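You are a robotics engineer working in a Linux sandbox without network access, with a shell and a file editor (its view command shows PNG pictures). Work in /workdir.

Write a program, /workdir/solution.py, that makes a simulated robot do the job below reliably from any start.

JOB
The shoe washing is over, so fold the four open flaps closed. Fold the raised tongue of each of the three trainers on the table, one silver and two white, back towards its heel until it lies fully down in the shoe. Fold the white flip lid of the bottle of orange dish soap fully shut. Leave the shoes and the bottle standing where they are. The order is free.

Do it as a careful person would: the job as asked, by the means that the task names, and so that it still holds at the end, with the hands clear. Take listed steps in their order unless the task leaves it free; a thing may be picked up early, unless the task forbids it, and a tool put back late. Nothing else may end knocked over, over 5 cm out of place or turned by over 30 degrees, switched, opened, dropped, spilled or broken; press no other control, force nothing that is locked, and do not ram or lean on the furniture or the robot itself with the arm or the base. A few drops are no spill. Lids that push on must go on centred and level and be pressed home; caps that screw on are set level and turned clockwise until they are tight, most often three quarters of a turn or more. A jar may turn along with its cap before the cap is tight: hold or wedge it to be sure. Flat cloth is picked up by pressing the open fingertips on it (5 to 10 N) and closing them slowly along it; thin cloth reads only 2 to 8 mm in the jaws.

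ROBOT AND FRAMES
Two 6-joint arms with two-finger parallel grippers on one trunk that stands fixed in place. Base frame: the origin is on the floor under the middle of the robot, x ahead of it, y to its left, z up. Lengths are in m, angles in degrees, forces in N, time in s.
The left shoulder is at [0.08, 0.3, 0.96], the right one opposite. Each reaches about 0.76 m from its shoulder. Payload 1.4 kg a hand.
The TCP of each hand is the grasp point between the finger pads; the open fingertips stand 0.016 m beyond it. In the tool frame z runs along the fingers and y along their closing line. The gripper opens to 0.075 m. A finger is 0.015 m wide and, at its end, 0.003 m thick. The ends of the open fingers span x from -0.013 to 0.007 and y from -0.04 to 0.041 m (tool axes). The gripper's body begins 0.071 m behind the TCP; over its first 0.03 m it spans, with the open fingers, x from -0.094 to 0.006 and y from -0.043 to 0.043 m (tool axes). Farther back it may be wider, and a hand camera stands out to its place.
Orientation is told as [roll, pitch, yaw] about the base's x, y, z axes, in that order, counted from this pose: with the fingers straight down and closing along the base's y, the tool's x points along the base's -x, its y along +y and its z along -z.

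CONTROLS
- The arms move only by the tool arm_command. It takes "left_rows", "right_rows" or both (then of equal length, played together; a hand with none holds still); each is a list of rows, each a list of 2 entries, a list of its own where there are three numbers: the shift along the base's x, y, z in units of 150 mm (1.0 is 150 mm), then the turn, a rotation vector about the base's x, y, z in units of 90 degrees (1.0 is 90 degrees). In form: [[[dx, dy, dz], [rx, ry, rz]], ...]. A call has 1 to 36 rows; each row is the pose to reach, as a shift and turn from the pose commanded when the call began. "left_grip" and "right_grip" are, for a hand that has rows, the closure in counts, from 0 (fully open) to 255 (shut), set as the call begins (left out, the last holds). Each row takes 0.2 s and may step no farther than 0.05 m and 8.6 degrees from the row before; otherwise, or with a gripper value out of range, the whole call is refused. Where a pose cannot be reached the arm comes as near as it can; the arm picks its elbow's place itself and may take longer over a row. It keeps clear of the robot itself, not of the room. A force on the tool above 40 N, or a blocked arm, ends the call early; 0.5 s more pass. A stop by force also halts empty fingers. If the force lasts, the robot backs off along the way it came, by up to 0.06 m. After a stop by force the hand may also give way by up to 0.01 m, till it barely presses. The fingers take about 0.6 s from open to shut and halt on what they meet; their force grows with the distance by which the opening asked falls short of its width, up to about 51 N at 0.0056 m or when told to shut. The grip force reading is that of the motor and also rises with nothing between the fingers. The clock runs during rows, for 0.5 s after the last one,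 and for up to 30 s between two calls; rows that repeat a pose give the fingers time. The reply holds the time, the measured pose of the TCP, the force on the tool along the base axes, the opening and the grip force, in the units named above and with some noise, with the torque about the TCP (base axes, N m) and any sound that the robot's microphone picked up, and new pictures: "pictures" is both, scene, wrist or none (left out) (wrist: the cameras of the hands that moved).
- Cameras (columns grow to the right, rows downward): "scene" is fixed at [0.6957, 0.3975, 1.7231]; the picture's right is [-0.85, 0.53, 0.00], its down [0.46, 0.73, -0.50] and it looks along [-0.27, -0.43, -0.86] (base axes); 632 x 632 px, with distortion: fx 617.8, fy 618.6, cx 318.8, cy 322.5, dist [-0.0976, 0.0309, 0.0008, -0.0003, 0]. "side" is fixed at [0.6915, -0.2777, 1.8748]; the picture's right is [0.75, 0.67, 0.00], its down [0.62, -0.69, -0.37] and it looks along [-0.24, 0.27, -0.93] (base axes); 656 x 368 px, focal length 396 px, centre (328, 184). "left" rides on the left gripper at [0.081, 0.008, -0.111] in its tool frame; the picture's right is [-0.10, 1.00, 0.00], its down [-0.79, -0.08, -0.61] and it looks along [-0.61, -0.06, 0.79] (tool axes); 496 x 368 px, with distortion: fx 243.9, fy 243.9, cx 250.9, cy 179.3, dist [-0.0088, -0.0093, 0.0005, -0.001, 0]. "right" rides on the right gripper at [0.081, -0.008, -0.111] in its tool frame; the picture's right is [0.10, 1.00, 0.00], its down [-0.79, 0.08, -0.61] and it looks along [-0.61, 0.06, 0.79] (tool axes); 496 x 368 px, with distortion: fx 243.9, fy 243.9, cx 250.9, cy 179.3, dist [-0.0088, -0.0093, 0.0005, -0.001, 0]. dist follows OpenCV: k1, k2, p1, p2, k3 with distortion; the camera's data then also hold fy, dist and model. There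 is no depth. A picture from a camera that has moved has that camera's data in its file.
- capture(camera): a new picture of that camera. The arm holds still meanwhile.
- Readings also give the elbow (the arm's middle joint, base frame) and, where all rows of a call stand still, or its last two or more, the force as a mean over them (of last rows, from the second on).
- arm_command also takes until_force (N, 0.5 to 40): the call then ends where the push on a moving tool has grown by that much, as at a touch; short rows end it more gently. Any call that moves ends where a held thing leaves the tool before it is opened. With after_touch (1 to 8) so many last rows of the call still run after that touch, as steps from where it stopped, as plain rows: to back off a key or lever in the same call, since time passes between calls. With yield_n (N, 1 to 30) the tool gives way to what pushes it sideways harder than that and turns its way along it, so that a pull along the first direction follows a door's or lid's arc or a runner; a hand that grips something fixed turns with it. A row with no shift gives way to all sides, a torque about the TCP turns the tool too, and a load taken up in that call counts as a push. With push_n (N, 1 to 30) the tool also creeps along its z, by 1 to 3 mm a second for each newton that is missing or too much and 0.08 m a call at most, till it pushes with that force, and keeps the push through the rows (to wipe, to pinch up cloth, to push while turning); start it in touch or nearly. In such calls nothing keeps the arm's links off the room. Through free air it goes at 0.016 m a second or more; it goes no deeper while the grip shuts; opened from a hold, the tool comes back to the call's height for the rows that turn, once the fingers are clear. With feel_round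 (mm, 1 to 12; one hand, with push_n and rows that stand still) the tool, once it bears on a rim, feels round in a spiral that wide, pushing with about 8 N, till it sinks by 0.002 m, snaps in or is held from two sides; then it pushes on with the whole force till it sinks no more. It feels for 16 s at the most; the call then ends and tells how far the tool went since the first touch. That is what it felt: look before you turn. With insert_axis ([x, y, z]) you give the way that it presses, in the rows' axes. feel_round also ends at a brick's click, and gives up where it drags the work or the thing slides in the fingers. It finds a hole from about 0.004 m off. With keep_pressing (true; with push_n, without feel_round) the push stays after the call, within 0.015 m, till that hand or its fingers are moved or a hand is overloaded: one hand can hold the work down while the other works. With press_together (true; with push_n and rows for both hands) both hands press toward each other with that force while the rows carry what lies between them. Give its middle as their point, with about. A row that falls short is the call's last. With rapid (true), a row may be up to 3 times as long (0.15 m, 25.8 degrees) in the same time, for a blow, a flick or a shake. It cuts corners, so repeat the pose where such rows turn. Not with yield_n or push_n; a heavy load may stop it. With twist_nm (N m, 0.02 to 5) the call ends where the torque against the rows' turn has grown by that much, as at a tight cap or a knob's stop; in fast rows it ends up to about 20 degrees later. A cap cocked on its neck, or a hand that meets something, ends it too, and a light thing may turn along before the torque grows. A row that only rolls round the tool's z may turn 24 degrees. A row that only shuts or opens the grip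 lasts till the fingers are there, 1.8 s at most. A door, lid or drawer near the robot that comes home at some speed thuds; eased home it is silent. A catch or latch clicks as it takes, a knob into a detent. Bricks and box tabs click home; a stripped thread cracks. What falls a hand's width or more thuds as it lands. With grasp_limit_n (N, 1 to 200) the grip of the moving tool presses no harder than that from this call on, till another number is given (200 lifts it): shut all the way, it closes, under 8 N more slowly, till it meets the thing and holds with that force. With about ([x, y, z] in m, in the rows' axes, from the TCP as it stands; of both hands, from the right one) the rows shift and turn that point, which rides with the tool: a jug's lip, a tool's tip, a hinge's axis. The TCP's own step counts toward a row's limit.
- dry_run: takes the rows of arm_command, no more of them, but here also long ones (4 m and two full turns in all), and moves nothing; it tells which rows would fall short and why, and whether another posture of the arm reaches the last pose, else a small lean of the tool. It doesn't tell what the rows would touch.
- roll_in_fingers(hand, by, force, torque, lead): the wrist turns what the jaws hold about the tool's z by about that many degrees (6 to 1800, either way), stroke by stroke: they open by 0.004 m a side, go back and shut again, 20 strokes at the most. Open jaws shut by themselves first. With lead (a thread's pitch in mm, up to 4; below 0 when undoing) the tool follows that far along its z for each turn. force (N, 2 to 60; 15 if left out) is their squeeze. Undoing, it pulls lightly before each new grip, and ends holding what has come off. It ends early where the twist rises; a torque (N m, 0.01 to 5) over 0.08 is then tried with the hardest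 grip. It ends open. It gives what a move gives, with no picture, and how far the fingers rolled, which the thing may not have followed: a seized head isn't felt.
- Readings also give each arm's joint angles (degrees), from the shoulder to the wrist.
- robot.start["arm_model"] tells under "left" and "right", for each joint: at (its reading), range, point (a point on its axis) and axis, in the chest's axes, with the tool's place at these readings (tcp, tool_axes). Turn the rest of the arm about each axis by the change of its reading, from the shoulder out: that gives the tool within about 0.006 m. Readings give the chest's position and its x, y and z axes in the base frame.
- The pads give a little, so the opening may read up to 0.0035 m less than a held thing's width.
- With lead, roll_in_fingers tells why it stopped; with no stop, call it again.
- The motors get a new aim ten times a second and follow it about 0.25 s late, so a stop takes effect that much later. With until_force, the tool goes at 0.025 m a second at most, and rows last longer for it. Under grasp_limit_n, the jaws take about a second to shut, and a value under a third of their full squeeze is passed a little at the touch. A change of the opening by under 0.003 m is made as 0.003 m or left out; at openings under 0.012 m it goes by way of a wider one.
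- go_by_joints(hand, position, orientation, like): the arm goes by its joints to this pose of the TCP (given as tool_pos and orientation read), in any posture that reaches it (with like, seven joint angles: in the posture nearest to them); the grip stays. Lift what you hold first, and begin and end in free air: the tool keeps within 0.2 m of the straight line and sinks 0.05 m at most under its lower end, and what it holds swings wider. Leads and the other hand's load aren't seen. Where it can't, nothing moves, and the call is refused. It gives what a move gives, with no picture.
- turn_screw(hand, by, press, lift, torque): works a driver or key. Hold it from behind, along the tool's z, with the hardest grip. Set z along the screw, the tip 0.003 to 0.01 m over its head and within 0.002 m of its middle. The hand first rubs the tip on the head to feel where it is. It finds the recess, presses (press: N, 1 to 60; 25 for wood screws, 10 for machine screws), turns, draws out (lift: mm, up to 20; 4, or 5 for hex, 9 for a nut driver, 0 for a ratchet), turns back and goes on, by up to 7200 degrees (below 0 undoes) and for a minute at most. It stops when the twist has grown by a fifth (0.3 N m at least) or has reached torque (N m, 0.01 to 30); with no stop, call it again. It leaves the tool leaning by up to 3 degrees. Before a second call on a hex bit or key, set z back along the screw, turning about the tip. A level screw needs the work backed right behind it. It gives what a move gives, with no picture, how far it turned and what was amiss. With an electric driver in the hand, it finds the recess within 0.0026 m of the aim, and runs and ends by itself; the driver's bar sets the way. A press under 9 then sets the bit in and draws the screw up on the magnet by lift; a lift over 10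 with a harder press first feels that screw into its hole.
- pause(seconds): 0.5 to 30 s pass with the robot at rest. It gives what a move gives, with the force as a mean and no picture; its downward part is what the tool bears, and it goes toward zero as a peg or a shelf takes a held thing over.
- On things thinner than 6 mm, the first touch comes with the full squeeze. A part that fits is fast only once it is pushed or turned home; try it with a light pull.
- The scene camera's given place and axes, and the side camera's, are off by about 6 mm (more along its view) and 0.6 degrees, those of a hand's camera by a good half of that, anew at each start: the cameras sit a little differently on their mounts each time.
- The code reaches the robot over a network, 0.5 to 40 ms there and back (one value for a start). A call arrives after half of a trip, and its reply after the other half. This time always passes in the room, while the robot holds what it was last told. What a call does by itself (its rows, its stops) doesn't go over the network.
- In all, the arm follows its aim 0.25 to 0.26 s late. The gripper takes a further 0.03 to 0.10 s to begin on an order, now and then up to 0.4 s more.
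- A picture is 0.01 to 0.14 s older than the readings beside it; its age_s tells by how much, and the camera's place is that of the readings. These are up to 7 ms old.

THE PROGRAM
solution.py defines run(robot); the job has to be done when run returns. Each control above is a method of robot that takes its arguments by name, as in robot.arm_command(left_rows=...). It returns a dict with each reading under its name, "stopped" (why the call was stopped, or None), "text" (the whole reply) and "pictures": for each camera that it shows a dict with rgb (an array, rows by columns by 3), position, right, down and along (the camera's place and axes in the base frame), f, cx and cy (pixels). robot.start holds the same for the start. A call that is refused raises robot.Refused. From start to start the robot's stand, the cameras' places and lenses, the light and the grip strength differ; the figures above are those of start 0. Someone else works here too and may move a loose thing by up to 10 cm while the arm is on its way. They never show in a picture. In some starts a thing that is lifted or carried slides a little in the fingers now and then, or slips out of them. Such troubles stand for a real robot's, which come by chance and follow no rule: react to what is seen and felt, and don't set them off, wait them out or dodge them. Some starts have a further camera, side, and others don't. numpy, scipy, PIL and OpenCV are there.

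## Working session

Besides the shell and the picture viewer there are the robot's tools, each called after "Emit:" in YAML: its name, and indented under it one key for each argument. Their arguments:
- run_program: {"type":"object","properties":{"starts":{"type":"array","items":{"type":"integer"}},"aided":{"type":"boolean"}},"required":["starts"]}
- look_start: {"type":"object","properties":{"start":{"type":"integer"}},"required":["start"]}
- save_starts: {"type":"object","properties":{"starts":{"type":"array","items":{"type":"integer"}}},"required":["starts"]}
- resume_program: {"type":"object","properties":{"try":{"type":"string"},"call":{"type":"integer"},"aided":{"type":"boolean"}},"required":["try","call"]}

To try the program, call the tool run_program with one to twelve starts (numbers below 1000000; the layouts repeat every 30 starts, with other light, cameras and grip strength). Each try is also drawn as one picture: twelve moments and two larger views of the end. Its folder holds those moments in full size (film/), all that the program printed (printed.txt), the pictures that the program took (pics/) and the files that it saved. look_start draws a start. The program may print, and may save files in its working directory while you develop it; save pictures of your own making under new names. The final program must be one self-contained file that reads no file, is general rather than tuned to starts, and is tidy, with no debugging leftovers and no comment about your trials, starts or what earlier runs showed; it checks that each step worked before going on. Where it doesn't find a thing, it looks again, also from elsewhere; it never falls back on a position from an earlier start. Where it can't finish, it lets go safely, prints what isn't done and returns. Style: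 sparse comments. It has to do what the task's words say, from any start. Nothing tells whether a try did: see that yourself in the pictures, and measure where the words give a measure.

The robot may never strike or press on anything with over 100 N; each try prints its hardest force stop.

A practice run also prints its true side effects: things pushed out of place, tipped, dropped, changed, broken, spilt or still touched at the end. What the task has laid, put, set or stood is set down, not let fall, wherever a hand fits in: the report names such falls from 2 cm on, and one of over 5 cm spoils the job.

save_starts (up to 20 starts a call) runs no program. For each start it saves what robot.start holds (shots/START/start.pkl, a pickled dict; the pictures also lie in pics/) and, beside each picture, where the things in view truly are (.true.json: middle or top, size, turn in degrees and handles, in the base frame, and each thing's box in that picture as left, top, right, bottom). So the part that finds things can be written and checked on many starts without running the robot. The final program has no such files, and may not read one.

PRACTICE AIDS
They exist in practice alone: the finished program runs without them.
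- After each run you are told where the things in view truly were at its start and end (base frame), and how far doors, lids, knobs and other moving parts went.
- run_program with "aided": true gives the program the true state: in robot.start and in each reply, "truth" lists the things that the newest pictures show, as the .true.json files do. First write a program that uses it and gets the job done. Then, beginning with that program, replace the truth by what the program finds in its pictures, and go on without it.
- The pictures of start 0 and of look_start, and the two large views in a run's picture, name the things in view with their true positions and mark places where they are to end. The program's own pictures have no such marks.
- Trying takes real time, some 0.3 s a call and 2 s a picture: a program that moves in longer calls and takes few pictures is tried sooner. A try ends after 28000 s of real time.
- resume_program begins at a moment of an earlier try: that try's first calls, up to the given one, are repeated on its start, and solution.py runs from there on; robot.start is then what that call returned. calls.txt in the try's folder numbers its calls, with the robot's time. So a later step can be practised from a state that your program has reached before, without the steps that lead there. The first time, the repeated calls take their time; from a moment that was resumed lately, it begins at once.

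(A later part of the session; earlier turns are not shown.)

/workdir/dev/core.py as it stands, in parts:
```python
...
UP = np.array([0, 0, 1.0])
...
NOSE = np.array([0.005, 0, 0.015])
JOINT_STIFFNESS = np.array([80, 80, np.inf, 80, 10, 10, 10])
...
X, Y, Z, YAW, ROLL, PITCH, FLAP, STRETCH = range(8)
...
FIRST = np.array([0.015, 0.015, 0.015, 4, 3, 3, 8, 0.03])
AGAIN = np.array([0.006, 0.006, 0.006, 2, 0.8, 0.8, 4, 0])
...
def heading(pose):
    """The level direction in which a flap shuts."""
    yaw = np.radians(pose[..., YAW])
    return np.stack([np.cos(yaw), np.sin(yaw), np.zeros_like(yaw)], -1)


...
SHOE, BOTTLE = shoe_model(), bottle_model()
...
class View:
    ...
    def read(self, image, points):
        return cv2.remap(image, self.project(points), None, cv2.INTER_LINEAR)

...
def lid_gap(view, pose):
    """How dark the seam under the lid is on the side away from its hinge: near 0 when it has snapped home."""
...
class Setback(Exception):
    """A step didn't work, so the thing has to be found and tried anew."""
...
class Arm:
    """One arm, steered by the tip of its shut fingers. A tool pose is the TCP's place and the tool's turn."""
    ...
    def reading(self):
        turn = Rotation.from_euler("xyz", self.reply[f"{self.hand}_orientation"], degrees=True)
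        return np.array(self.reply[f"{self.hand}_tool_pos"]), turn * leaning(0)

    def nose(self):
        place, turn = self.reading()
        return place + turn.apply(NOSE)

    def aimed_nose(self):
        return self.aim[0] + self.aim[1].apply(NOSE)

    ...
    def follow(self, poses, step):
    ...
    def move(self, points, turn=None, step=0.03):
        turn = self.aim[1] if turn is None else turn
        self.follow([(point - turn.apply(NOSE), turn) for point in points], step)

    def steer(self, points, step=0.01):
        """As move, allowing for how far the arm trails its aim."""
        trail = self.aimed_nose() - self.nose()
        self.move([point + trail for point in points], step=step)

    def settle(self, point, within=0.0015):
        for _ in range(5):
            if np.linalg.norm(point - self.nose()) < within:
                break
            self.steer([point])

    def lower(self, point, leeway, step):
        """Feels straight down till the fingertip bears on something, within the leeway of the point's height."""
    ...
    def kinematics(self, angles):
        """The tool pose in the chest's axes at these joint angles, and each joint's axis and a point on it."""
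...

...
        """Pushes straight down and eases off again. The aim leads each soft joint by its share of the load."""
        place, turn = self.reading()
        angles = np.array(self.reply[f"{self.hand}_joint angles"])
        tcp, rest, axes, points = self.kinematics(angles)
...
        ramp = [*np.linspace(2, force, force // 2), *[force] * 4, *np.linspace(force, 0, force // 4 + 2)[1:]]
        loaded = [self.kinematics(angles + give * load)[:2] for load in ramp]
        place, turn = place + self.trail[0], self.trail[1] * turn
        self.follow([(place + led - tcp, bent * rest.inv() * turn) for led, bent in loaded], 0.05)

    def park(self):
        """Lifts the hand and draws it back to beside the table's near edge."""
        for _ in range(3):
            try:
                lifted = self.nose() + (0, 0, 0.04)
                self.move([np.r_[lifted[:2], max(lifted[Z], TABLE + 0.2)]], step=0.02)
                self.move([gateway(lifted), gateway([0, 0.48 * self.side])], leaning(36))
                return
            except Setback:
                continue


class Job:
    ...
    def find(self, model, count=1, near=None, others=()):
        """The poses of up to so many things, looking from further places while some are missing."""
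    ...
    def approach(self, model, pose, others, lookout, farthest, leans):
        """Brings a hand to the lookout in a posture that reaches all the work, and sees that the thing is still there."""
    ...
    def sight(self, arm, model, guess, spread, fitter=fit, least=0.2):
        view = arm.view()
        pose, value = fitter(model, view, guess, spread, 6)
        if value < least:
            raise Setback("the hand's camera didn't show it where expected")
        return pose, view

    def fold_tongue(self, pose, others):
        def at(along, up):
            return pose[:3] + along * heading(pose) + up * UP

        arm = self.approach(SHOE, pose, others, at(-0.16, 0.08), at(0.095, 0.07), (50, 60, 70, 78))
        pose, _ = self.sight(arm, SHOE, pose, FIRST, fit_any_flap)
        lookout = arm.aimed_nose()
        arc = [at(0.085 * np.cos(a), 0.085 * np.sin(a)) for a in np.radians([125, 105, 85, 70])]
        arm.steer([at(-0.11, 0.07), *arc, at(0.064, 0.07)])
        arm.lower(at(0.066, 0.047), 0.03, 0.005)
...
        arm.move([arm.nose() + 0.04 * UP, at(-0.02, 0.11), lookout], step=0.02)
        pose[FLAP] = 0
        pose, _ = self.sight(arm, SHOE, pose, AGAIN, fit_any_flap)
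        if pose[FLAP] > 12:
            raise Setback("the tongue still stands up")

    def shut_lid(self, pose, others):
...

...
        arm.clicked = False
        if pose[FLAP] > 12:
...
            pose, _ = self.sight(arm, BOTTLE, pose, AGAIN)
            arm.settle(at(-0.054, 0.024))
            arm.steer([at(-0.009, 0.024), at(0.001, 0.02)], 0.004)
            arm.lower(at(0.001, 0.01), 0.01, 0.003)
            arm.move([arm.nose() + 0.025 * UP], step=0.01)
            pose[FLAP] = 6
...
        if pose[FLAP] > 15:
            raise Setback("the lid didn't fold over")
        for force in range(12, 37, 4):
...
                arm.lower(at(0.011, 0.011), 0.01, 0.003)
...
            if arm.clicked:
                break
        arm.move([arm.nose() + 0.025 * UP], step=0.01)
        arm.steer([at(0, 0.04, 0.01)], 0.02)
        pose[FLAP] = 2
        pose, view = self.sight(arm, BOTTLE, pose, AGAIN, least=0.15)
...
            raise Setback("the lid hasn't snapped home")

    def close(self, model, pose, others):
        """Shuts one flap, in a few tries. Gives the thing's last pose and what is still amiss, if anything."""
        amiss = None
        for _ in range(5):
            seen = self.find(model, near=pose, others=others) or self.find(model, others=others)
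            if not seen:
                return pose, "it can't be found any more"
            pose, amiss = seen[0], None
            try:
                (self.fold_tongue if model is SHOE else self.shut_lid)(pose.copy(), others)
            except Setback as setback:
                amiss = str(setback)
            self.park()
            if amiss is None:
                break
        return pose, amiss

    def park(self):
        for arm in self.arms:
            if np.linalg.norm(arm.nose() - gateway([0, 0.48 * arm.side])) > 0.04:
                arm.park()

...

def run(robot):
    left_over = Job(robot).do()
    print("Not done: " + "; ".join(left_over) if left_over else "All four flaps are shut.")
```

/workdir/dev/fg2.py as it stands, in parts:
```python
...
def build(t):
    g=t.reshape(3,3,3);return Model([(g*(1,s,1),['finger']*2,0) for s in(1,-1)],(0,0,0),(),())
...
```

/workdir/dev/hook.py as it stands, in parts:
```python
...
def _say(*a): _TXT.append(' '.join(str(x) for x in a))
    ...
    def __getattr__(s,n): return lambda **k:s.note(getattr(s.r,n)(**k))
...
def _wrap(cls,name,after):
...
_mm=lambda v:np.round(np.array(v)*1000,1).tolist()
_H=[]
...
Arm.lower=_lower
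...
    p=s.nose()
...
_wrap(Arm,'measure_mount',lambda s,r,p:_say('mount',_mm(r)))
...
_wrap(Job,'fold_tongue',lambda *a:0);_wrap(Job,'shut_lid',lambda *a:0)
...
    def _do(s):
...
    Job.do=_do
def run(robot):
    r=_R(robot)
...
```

View /tmp/m.png

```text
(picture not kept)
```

```bash
cd /workdir/dev; python3 - <<'E'
s=open('core.py').read()
a=s.index("    def press(self, force):");b=s.index("    def park(self):\n        \"\"\"Lifts")
s=s[:a]+'''    def press(self, force, tilt):
        """Pushes straight down and eases off again. The aim leads each soft joint by its share of the load."""
        place, turn = self.reading()
        angles = np.array(self.reply[f"{self.hand}_joint angles"])
        tcp, rest, axes, points = self.kinematics(angles)
        # The wrist's levers are those of the hand as it truly stands, tilt error included.
        down = np.array([-UP] * 4 + [Rotation.from_euler("xy", tilt, degrees=True).apply(-UP)] * 3)
        give = np.degrees((np.cross(axes, tcp + turn.apply(NOSE) - points) * down).sum(1) / JOINT_STIFFNESS)
        ramp = [*np.linspace(2, force, force // 2), *[force] * 4, *np.linspace(force, 0, force // 4 + 2)[1:]]
        loaded = [self.kinematics(angles + give * load)[:2] for load in ramp]
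        place, turn = place + self.trail[0], self.trail[1] * turn
        self.follow([(place + led - tcp, bent * rest.inv() * turn) for led, bent in loaded], 0.05)

'''+s[b:]
s=s.replace("arm.press(8)","arm.press(8, pose[ROLL:FLAP])")
a=s.index("    def shut_lid(self");b=s.index("    def close(self")
s=s[:a]+'''    def shut_lid(self, pose, others):
        def at(along, up, back=0.0, aside=0.0):
            return pose[:3] + along * heading(pose) + (-back, aside, up)

        arm = self.approach(BOTTLE, pose, others, at(0, 0.11, 0.15, 0.07), at(0, 0.035, -0.015), (36, 43, 50, 58, 66))
        pose[FLAP:] = 80, 1
        pose, _ = self.sight(arm, BOTTLE, pose, FIRST * [1, 1, 1, 2, 1, 1, 1, 0], fit_any_flap, 0.3)
        arm.steer([at(0, 0.06, 0.05, 0.05)], 0.02)
        pose, _ = self.sight(arm, BOTTLE, pose, AGAIN, fit_any_flap)
        arm.clicked = False
        if pose[FLAP] > 12:
            arm.steer([at(-0.054, 0.06), at(-0.054, 0.026)], 0.02)
            pose, _ = self.sight(arm, BOTTLE, pose, AGAIN)
            arm.settle(at(-0.054, 0.024))
            arm.steer([at(-0.009, 0.024), at(0.001, 0.02)], 0.004)
            arm.lower(at(0.001, 0.01), 0.01, 0.003)
            arm.move([arm.nose() + 0.025 * UP], step=0.01)
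            pose[FLAP] = 6
        arm.steer([at(0.011, 0.035)])
        pose, _ = self.sight(arm, BOTTLE, pose, AGAIN, fit_any_flap)
        if pose[FLAP] > 15:
            raise Setback("the lid didn't fold over")
        for force in range(12, 37, 4):
            if np.linalg.norm(arm.nose() - at(0.011, 0.011)) > 0.004:
                arm.move([arm.nose() + 0.012 * UP], step=0.01)
                arm.settle(at(0.011, 0.022))
                arm.lower(at(0.011, 0.011), 0.01, 0.003)
            if not arm.clicked:
                arm.press(force, pose[ROLL:FLAP])
            if arm.clicked:
                break
        arm.move([arm.nose() + 0.025 * UP], step=0.01)
        arm.steer([at(0, 0.04, 0.01)], 0.02)
        pose[FLAP] = 2
        pose, view = self.sight(arm, BOTTLE, pose, AGAIN, least=0.15)
        if pose[FLAP] > 12 or lid_gap(view, pose) > 0.2:
            raise Setback("the lid hasn't snapped home")

'''+s[b:]
open('core.py','w').write(s)
h=open('hook.py').read()
h=h.replace("""_wrap(Arm,'settle',lambda s,r,point,within=0:_say('  settle: err',_mm((s.nose()-point)),'lag',_mm(s.nose()-s.aimed_nose())))
_wrap(Arm,'press',lambda s,r,f:_say('  press',f,_mm(s.nose()),s.clicked))""","""_se=Arm.settle
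def _settle(s,point,*a):
    n=len(_H)-1;_se(s,point,*a);_say('  settle',*['%s/%s'%(np.round((p-point)*1000).astype(int).tolist(),np.round((q-point)*1000).astype(int).tolist()) for p,q in _H[n:]])
Arm.settle=_settle
_pr=Arm.press
def _press(s,f,t):
    p=s.nose()
    try: _pr(s,f,t)
    finally: _say('  press',f,'tilt',np.round(t,1),'crept',_mm(s.nose()-p),s.clicked)
Arm.press=_press""")
h=h.replace("def run(robot):","""if _LID_ONLY:
    def _do(s):
        s.park();p=s.find(BOTTLE);return [str(s.close(BOTTLE,p[0],[])[1])]
    Job.do=_do
def run(robot):""").replace("_DROP=()","_DROP=();_LID_ONLY=False")
open('hook.py','w').write(h)
E
cat > build.sh <<'E'
#!/bin/bash
# build.sh [lid] [noside]
cd /workdir/dev; cat core.py hook.py > ../solution.py
for a in "$@"; do
 [ $a = lid ] && sed -i 's/_LID_ONLY=False/_LID_ONLY=True/' ../solution.py
 [ $a = noside ] && sed -i "s/_DROP=()/_DROP=('side',)/" ../solution.py
 [ $a = nofixed ] && sed -i "s/_DROP=()/_DROP=('side','scene')/" ../solution.py
done; python3 -m py_compile ../solution.py; rm -rf ../__pycache__
E
chmod +x build.sh; ./build.sh lid noside
```

```text
(no output)
```

Emit:
run_program:
  starts: [2,23,5,6,7,15]
  aided: true

```text
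start 2: the program ran to its end; ended at 100 s after 69 calls; force stops 0; side effects: none; picture: runs/014_start2/film.png
truly, at the start (base frame, m): silver trainer tongue middle [0.472, -0.3, 0.831], turned to 100.1 degrees (shut 0.0, open 150.0); white left trainer tongue middle [0.504, -0.1, 0.832], turned to 70.0 degrees (shut 0.0, open 150.0); white right trainer tongue middle [0.504, 0.1, 0.832], turned to 70.0 degrees (shut 0.0, open 150.0); dish soap flip lid middle [0.55, 0.302, 0.987], turned to 88.0 degrees (shut 0.0, open 150.0); dish soap bottle middle [0.55, 0.28, 0.843], turned 90.0 degrees; white right trainer middle [0.572, 0.099, 0.774], turned -180.0 degrees; green brush pot middle [0.7, 0.418, 0.763], turned 90.0 degrees; silver trainer middle [0.572, -0.301, 0.775], turned -180.0 degrees; red brush pot middle [0.682, 0.518, 0.763], turned 90.0 degrees
truly, at the end (base frame, m): silver trainer tongue middle [0.472, -0.3, 0.831], turned to 100.1 degrees (shut 0.0, open 150.0); white left trainer tongue middle [0.504, -0.1, 0.832], turned to 70.0 degrees (shut 0.0, open 150.0); white right trainer tongue middle [0.504, 0.1, 0.832], turned to 70.0 degrees (shut 0.0, open 150.0); dish soap flip lid middle [0.55, 0.28, 0.973], turned to -0.0 degrees (shut 0.0, open 150.0); dish soap bottle middle [0.55, 0.28, 0.843], turned 90.0 degrees; silver trainer middle [0.572, -0.301, 0.775], turned -180.0 degrees
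truly, parts that move: silver trainer tongue turns from 0 (shut) to 150 (open) degrees: 100.1 at the start, 100.1 to 100.1 on the way, 100.1 at the end; white left trainer tongue turns from 0 (shut) to 150 (open) degrees: 70 at the start, 70 to 70 on the way, 70 at the end; white right trainer tongue turns from 0 (shut) to 150 (open) degrees: 70 at the start, 70 to 70 on the way, 70 at the end; dish soap flip lid turns from 0 (shut) to 150 (open) degrees: 88 at the start, -0 to 88 on the way, -0 at the end
Not done: None
t100 cpu21 [] ['28']

start 23: the program ran to its end; ended at 89 s after 50 calls; force stops 0; side effects: none; picture: runs/014_start23/film.png
truly, at the start (base frame, m): silver trainer tongue middle [0.422, -0.3, 0.831], turned to 100.1 degrees (shut 0.0, open 150.0); white left trainer tongue middle [0.454, -0.1, 0.832], turned to 70.0 degrees (shut 0.0, open 150.0); white right trainer tongue middle [0.454, 0.1, 0.832], turned to 70.0 degrees (shut 0.0, open 150.0); dish soap flip lid middle [0.5, 0.302, 0.987], turned to 88.0 degrees (shut 0.0, open 150.0); silver trainer middle [0.522, -0.301, 0.775], turned -180.0 degrees; dish soap bottle middle [0.5, 0.28, 0.843], turned 90.0 degrees; white left trainer middle [0.522, -0.099, 0.774], turned 180.0 degrees; white right trainer middle [0.522, 0.099, 0.774], turned -180.0 degrees; green brush pot middle [0.65, 0.418, 0.763], turned 90.0 degrees; red brush pot middle [0.632, 0.518, 0.763], turned 90.0 degrees
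truly, at the end (base frame, m): silver trainer tongue middle [0.422, -0.3, 0.831], turned to 100.1 degrees (shut 0.0, open 150.0); white left trainer tongue middle [0.454, -0.1, 0.832], turned to 70.0 degrees (shut 0.0, open 150.0); white right trainer tongue middle [0.454, 0.1, 0.832], turned to 70.0 degrees (shut 0.0, open 150.0); dish soap flip lid middle [0.5, 0.28, 0.973], turned to -0.0 degrees (shut 0.0, open 150.0); dish soap bottle middle [0.5, 0.28, 0.843], turned 90.0 degrees; silver trainer middle [0.522, -0.301, 0.775], turned -180.0 degrees; red brush pot middle [0.632, 0.518, 0.763], turned 90.0 degrees; green brush pot middle [0.65, 0.418, 0.763], turned 90.0 degrees
truly, parts that move: silver trainer tongue turns from 0 (shut) to 150 (open) degrees: 100.1 at the start, 100.1 to 100.1 on the way, 100.1 at the end; white left trainer tongue turns from 0 (shut) to 150 (open) degrees: 70 at the start, 70 to 70 on the way, 70 at the end; white right trainer tongue turns from 0 (shut) to 150 (open) degrees: 70 at the start, 70 to 70 on the way, 70 at the end; dish soap flip lid turns from 0 (shut) to 150 (open) degrees: 88 at the start, -0 to 88 on the way, -0 at the end
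Not done: None
t89 cpu26 [] ['24']

start 5: the program ran to its end; ended at 80 s after 57 calls; force stops 0; side effects: none; picture: runs/014_start5/film.png
truly, at the start (base frame, m): silver trainer tongue middle [0.472, -0.3, 0.831], turned to 100.1 degrees (shut 0.0, open 150.0); white left trainer tongue middle [0.504, -0.1, 0.832], turned to 70.0 degrees (shut 0.0, open 150.0); white right trainer tongue middle [0.504, 0.1, 0.832], turned to 70.0 degrees (shut 0.0, open 150.0); dish soap flip lid middle [0.55, 0.302, 0.987], turned to 88.0 degrees (shut 0.0, open 150.0); dish soap bottle middle [0.55, 0.28, 0.843], turned 90.0 degrees; white right trainer middle [0.572, 0.099, 0.774], turned -180.0 degrees; green brush pot middle [0.7, 0.418, 0.763], turned 90.0 degrees; silver trainer middle [0.572, -0.301, 0.775], turned -180.0 degrees; red brush pot middle [0.682, 0.518, 0.763], turned 90.0 degrees
truly, at the end (base frame, m): silver trainer tongue middle [0.472, -0.3, 0.831], turned to 100.1 degrees (shut 0.0, open 150.0); white left trainer tongue middle [0.504, -0.1, 0.832], turned to 70.0 degrees (shut 0.0, open 150.0); white right trainer tongue middle [0.504, 0.1, 0.832], turned to 70.0 degrees (shut 0.0, open 150.0); dish soap flip lid middle [0.55, 0.28, 0.973], turned to -0.0 degrees (shut 0.0, open 150.0); dish soap bottle middle [0.55, 0.28, 0.843], turned 90.0 degrees; silver trainer middle [0.572, -0.301, 0.775], turned -180.0 degrees
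truly, parts that move: silver trainer tongue turns from 0 (shut) to 150 (open) degrees: 100.1 at the start, 100.1 to 100.1 on the way, 100.1 at the end; white left trainer tongue turns from 0 (shut) to 150 (open) degrees: 70 at the start, 70 to 70 on the way, 70 at the end; white right trainer tongue turns from 0 (shut) to 150 (open) degrees: 70 at the start, 70 to 70 on the way, 70 at the end; dish soap flip lid turns from 0 (shut) to 150 (open) degrees: 88 at the start, -0 to 88 on the way, -0 at the end
Not done: None
t80 cpu21 [] ['20']

start 6: the program ran to its end; ended at 74 s after 44 calls; force stops 0; side effects: none; picture: runs/014_start6/film.png
truly, at the start (base frame, m): silver trainer tongue middle [0.522, -0.3, 0.831], turned to 100.1 degrees (shut 0.0, open 150.0); white left trainer tongue middle [0.554, -0.1, 0.832], turned to 70.0 degrees (shut 0.0, open 150.0); white right trainer tongue middle [0.554, 0.1, 0.832], turned to 70.0 degrees (shut 0.0, open 150.0); dish soap flip lid middle [0.6, 0.302, 0.987], turned to 88.0 degrees (shut 0.0, open 150.0); dish soap bottle middle [0.6, 0.28, 0.843], turned 90.0 degrees; white right trainer middle [0.622, 0.099, 0.774], turned -180.0 degrees; green brush pot middle [0.75, 0.418, 0.763], turned 90.0 degrees; silver trainer middle [0.622, -0.301, 0.775], turned -180.0 degrees; red brush pot middle [0.732, 0.518, 0.763], turned 90.0 degrees
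truly, at the end (base frame, m): silver trainer tongue middle [0.522, -0.3, 0.831], turned to 100.1 degrees (shut 0.0, open 150.0); white left trainer tongue middle [0.554, -0.1, 0.832], turned to 70.0 degrees (shut 0.0, open 150.0); white right trainer tongue middle [0.554, 0.1, 0.832], turned to 70.0 degrees (shut 0.0, open 150.0); dish soap flip lid middle [0.6, 0.28, 0.973], turned to -0.0 degrees (shut 0.0, open 150.0); dish soap bottle middle [0.6, 0.28, 0.843], turned 90.0 degrees
truly, parts that move: silver trainer tongue turns from 0 (shut) to 150 (open) degrees: 100.1 at the start, 100.1 to 100.1 on the way, 100.1 at the end; white left trainer tongue turns from 0 (shut) to 150 (open) degrees: 70 at the start, 70 to 70 on the way, 70 at the end; white right trainer tongue turns from 0 (shut) to 150 (open) degrees: 70 at the start, 70 to 70 on the way, 70 at the end; dish soap flip lid turns from 0 (shut) to 150 (open) degrees: 88 at the start, -0 to 88 on the way, -0 at the end
Not done: None
t74 cpu22 [] ['20']

start 7: the program ran to its end; ended at 262 s after 165 calls; force stops 1, the hardest at 40 N; side effects: none; picture: runs/014_start7/film.png
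truly, at the start (base frame, m): silver trainer tongue middle [0.422, -0.3, 0.831], turned to 100.1 degrees (shut 0.0, open 150.0); white left trainer tongue middle [0.454, -0.1, 0.832], turned to 70.0 degrees (shut 0.0, open 150.0); white right trainer tongue middle [0.454, 0.1, 0.832], turned to 70.0 degrees (shut 0.0, open 150.0); dish soap flip lid middle [0.5, 0.302, 0.987], turned to 88.0 degrees (shut 0.0, open 150.0); silver trainer middle [0.522, -0.301, 0.775], turned -180.0 degrees; dish soap bottle middle [0.5, 0.28, 0.843], turned 90.0 degrees; white left trainer middle [0.522, -0.099, 0.774], turned 180.0 degrees; white right trainer middle [0.522, 0.099, 0.774], turned -180.0 degrees; green brush pot middle [0.65, 0.418, 0.763], turned 90.0 degrees; red brush pot middle [0.632, 0.518, 0.763], turned 90.0 degrees
truly, at the end (base frame, m): silver trainer tongue middle [0.422, -0.3, 0.831], turned to 100.1 degrees (shut 0.0, open 150.0); white left trainer tongue middle [0.454, -0.1, 0.832], turned to 70.0 degrees (shut 0.0, open 150.0); white right trainer tongue middle [0.454, 0.1, 0.832], turned to 70.0 degrees (shut 0.0, open 150.0); dish soap flip lid middle [0.5, 0.28, 0.973], turned to -0.0 degrees (shut 0.0, open 150.0); dish soap bottle middle [0.5, 0.28, 0.843], turned 90.0 degrees; silver trainer middle [0.522, -0.301, 0.775], turned -180.0 degrees; red brush pot middle [0.632, 0.518, 0.763], turned 90.0 degrees
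truly, parts that move: silver trainer tongue turns from 0 (shut) to 150 (open) degrees: 100.1 at the start, 100.1 to 100.1 on the way, 100.1 at the end; white left trainer tongue turns from 0 (shut) to 150 (open) degrees: 70 at the start, 70 to 70 on the way, 70 at the end; white right trainer tongue turns from 0 (shut) to 150 (open) degrees: 70 at the start, 70 to 70 on the way, 70 at the end; dish soap flip lid turns from 0 (shut) to 150 (open) degrees: 88 at the start, -0 to 88 on the way, -0 at the end
Not done: None
t262 cpu50 ['SETBACK shut_lid the left arm was stopped', 'SETBACK shut_lid the left arm was stopped', 'MOVED dish soap bottle [0.5, 0.28, 0.843] [0.496, 0.28, 0.844] 90.0 90.0', 'MOVED dish soap bottle [0.496, 0.28, 0.844] [0.502, 0.28, 0.844] 90.0 90.0'] ['28']

start 15: the program ran to its end; ended at 93 s after 70 calls; force stops 0; side effects: none; picture: runs/014_start15/film.png
truly, at the start (base frame, m): silver trainer tongue middle [0.522, -0.3, 0.831], turned to 100.1 degrees (shut 0.0, open 150.0); white left trainer tongue middle [0.554, -0.1, 0.832], turned to 70.0 degrees (shut 0.0, open 150.0); white right trainer tongue middle [0.554, 0.1, 0.832], turned to 70.0 degrees (shut 0.0, open 150.0); dish soap flip lid middle [0.6, 0.302, 0.987], turned to 88.0 degrees (shut 0.0, open 150.0); dish soap bottle middle [0.6, 0.28, 0.843], turned 90.0 degrees; white right trainer middle [0.622, 0.099, 0.774], turned -180.0 degrees; green brush pot middle [0.75, 0.418, 0.763], turned 90.0 degrees; silver trainer middle [0.622, -0.301, 0.775], turned -180.0 degrees; red brush pot middle [0.732, 0.518, 0.763], turned 90.0 degrees
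truly, at the end (base frame, m): silver trainer tongue middle [0.522, -0.3, 0.831], turned to 100.1 degrees (shut 0.0, open 150.0); white left trainer tongue middle [0.554, -0.1, 0.832], turned to 70.0 degrees (shut 0.0, open 150.0); white right trainer tongue middle [0.554, 0.1, 0.832], turned to 70.0 degrees (shut 0.0, open 150.0); dish soap flip lid middle [0.6, 0.28, 0.973], turned to -0.0 degrees (shut 0.0, open 150.0); dish soap bottle middle [0.6, 0.28, 0.843], turned 90.0 degrees
truly, parts that move: silver trainer tongue turns from 0 (shut) to 150 (open) degrees: 100.1 at the start, 100.1 to 100.1 on the way, 100.1 at the end; white left trainer tongue turns from 0 (shut) to 150 (open) degrees: 70 at the start, 70 to 70 on the way, 70 at the end; white right trainer tongue turns from 0 (shut) to 150 (open) degrees: 70 at the start, 70 to 70 on the way, 70 at the end; dish soap flip lid turns from 0 (shut) to 150 (open) degrees: 88 at the start, -0 to 88 on the way, -0 at the end
Not done: None
t93 cpu21 [] ['20']
```

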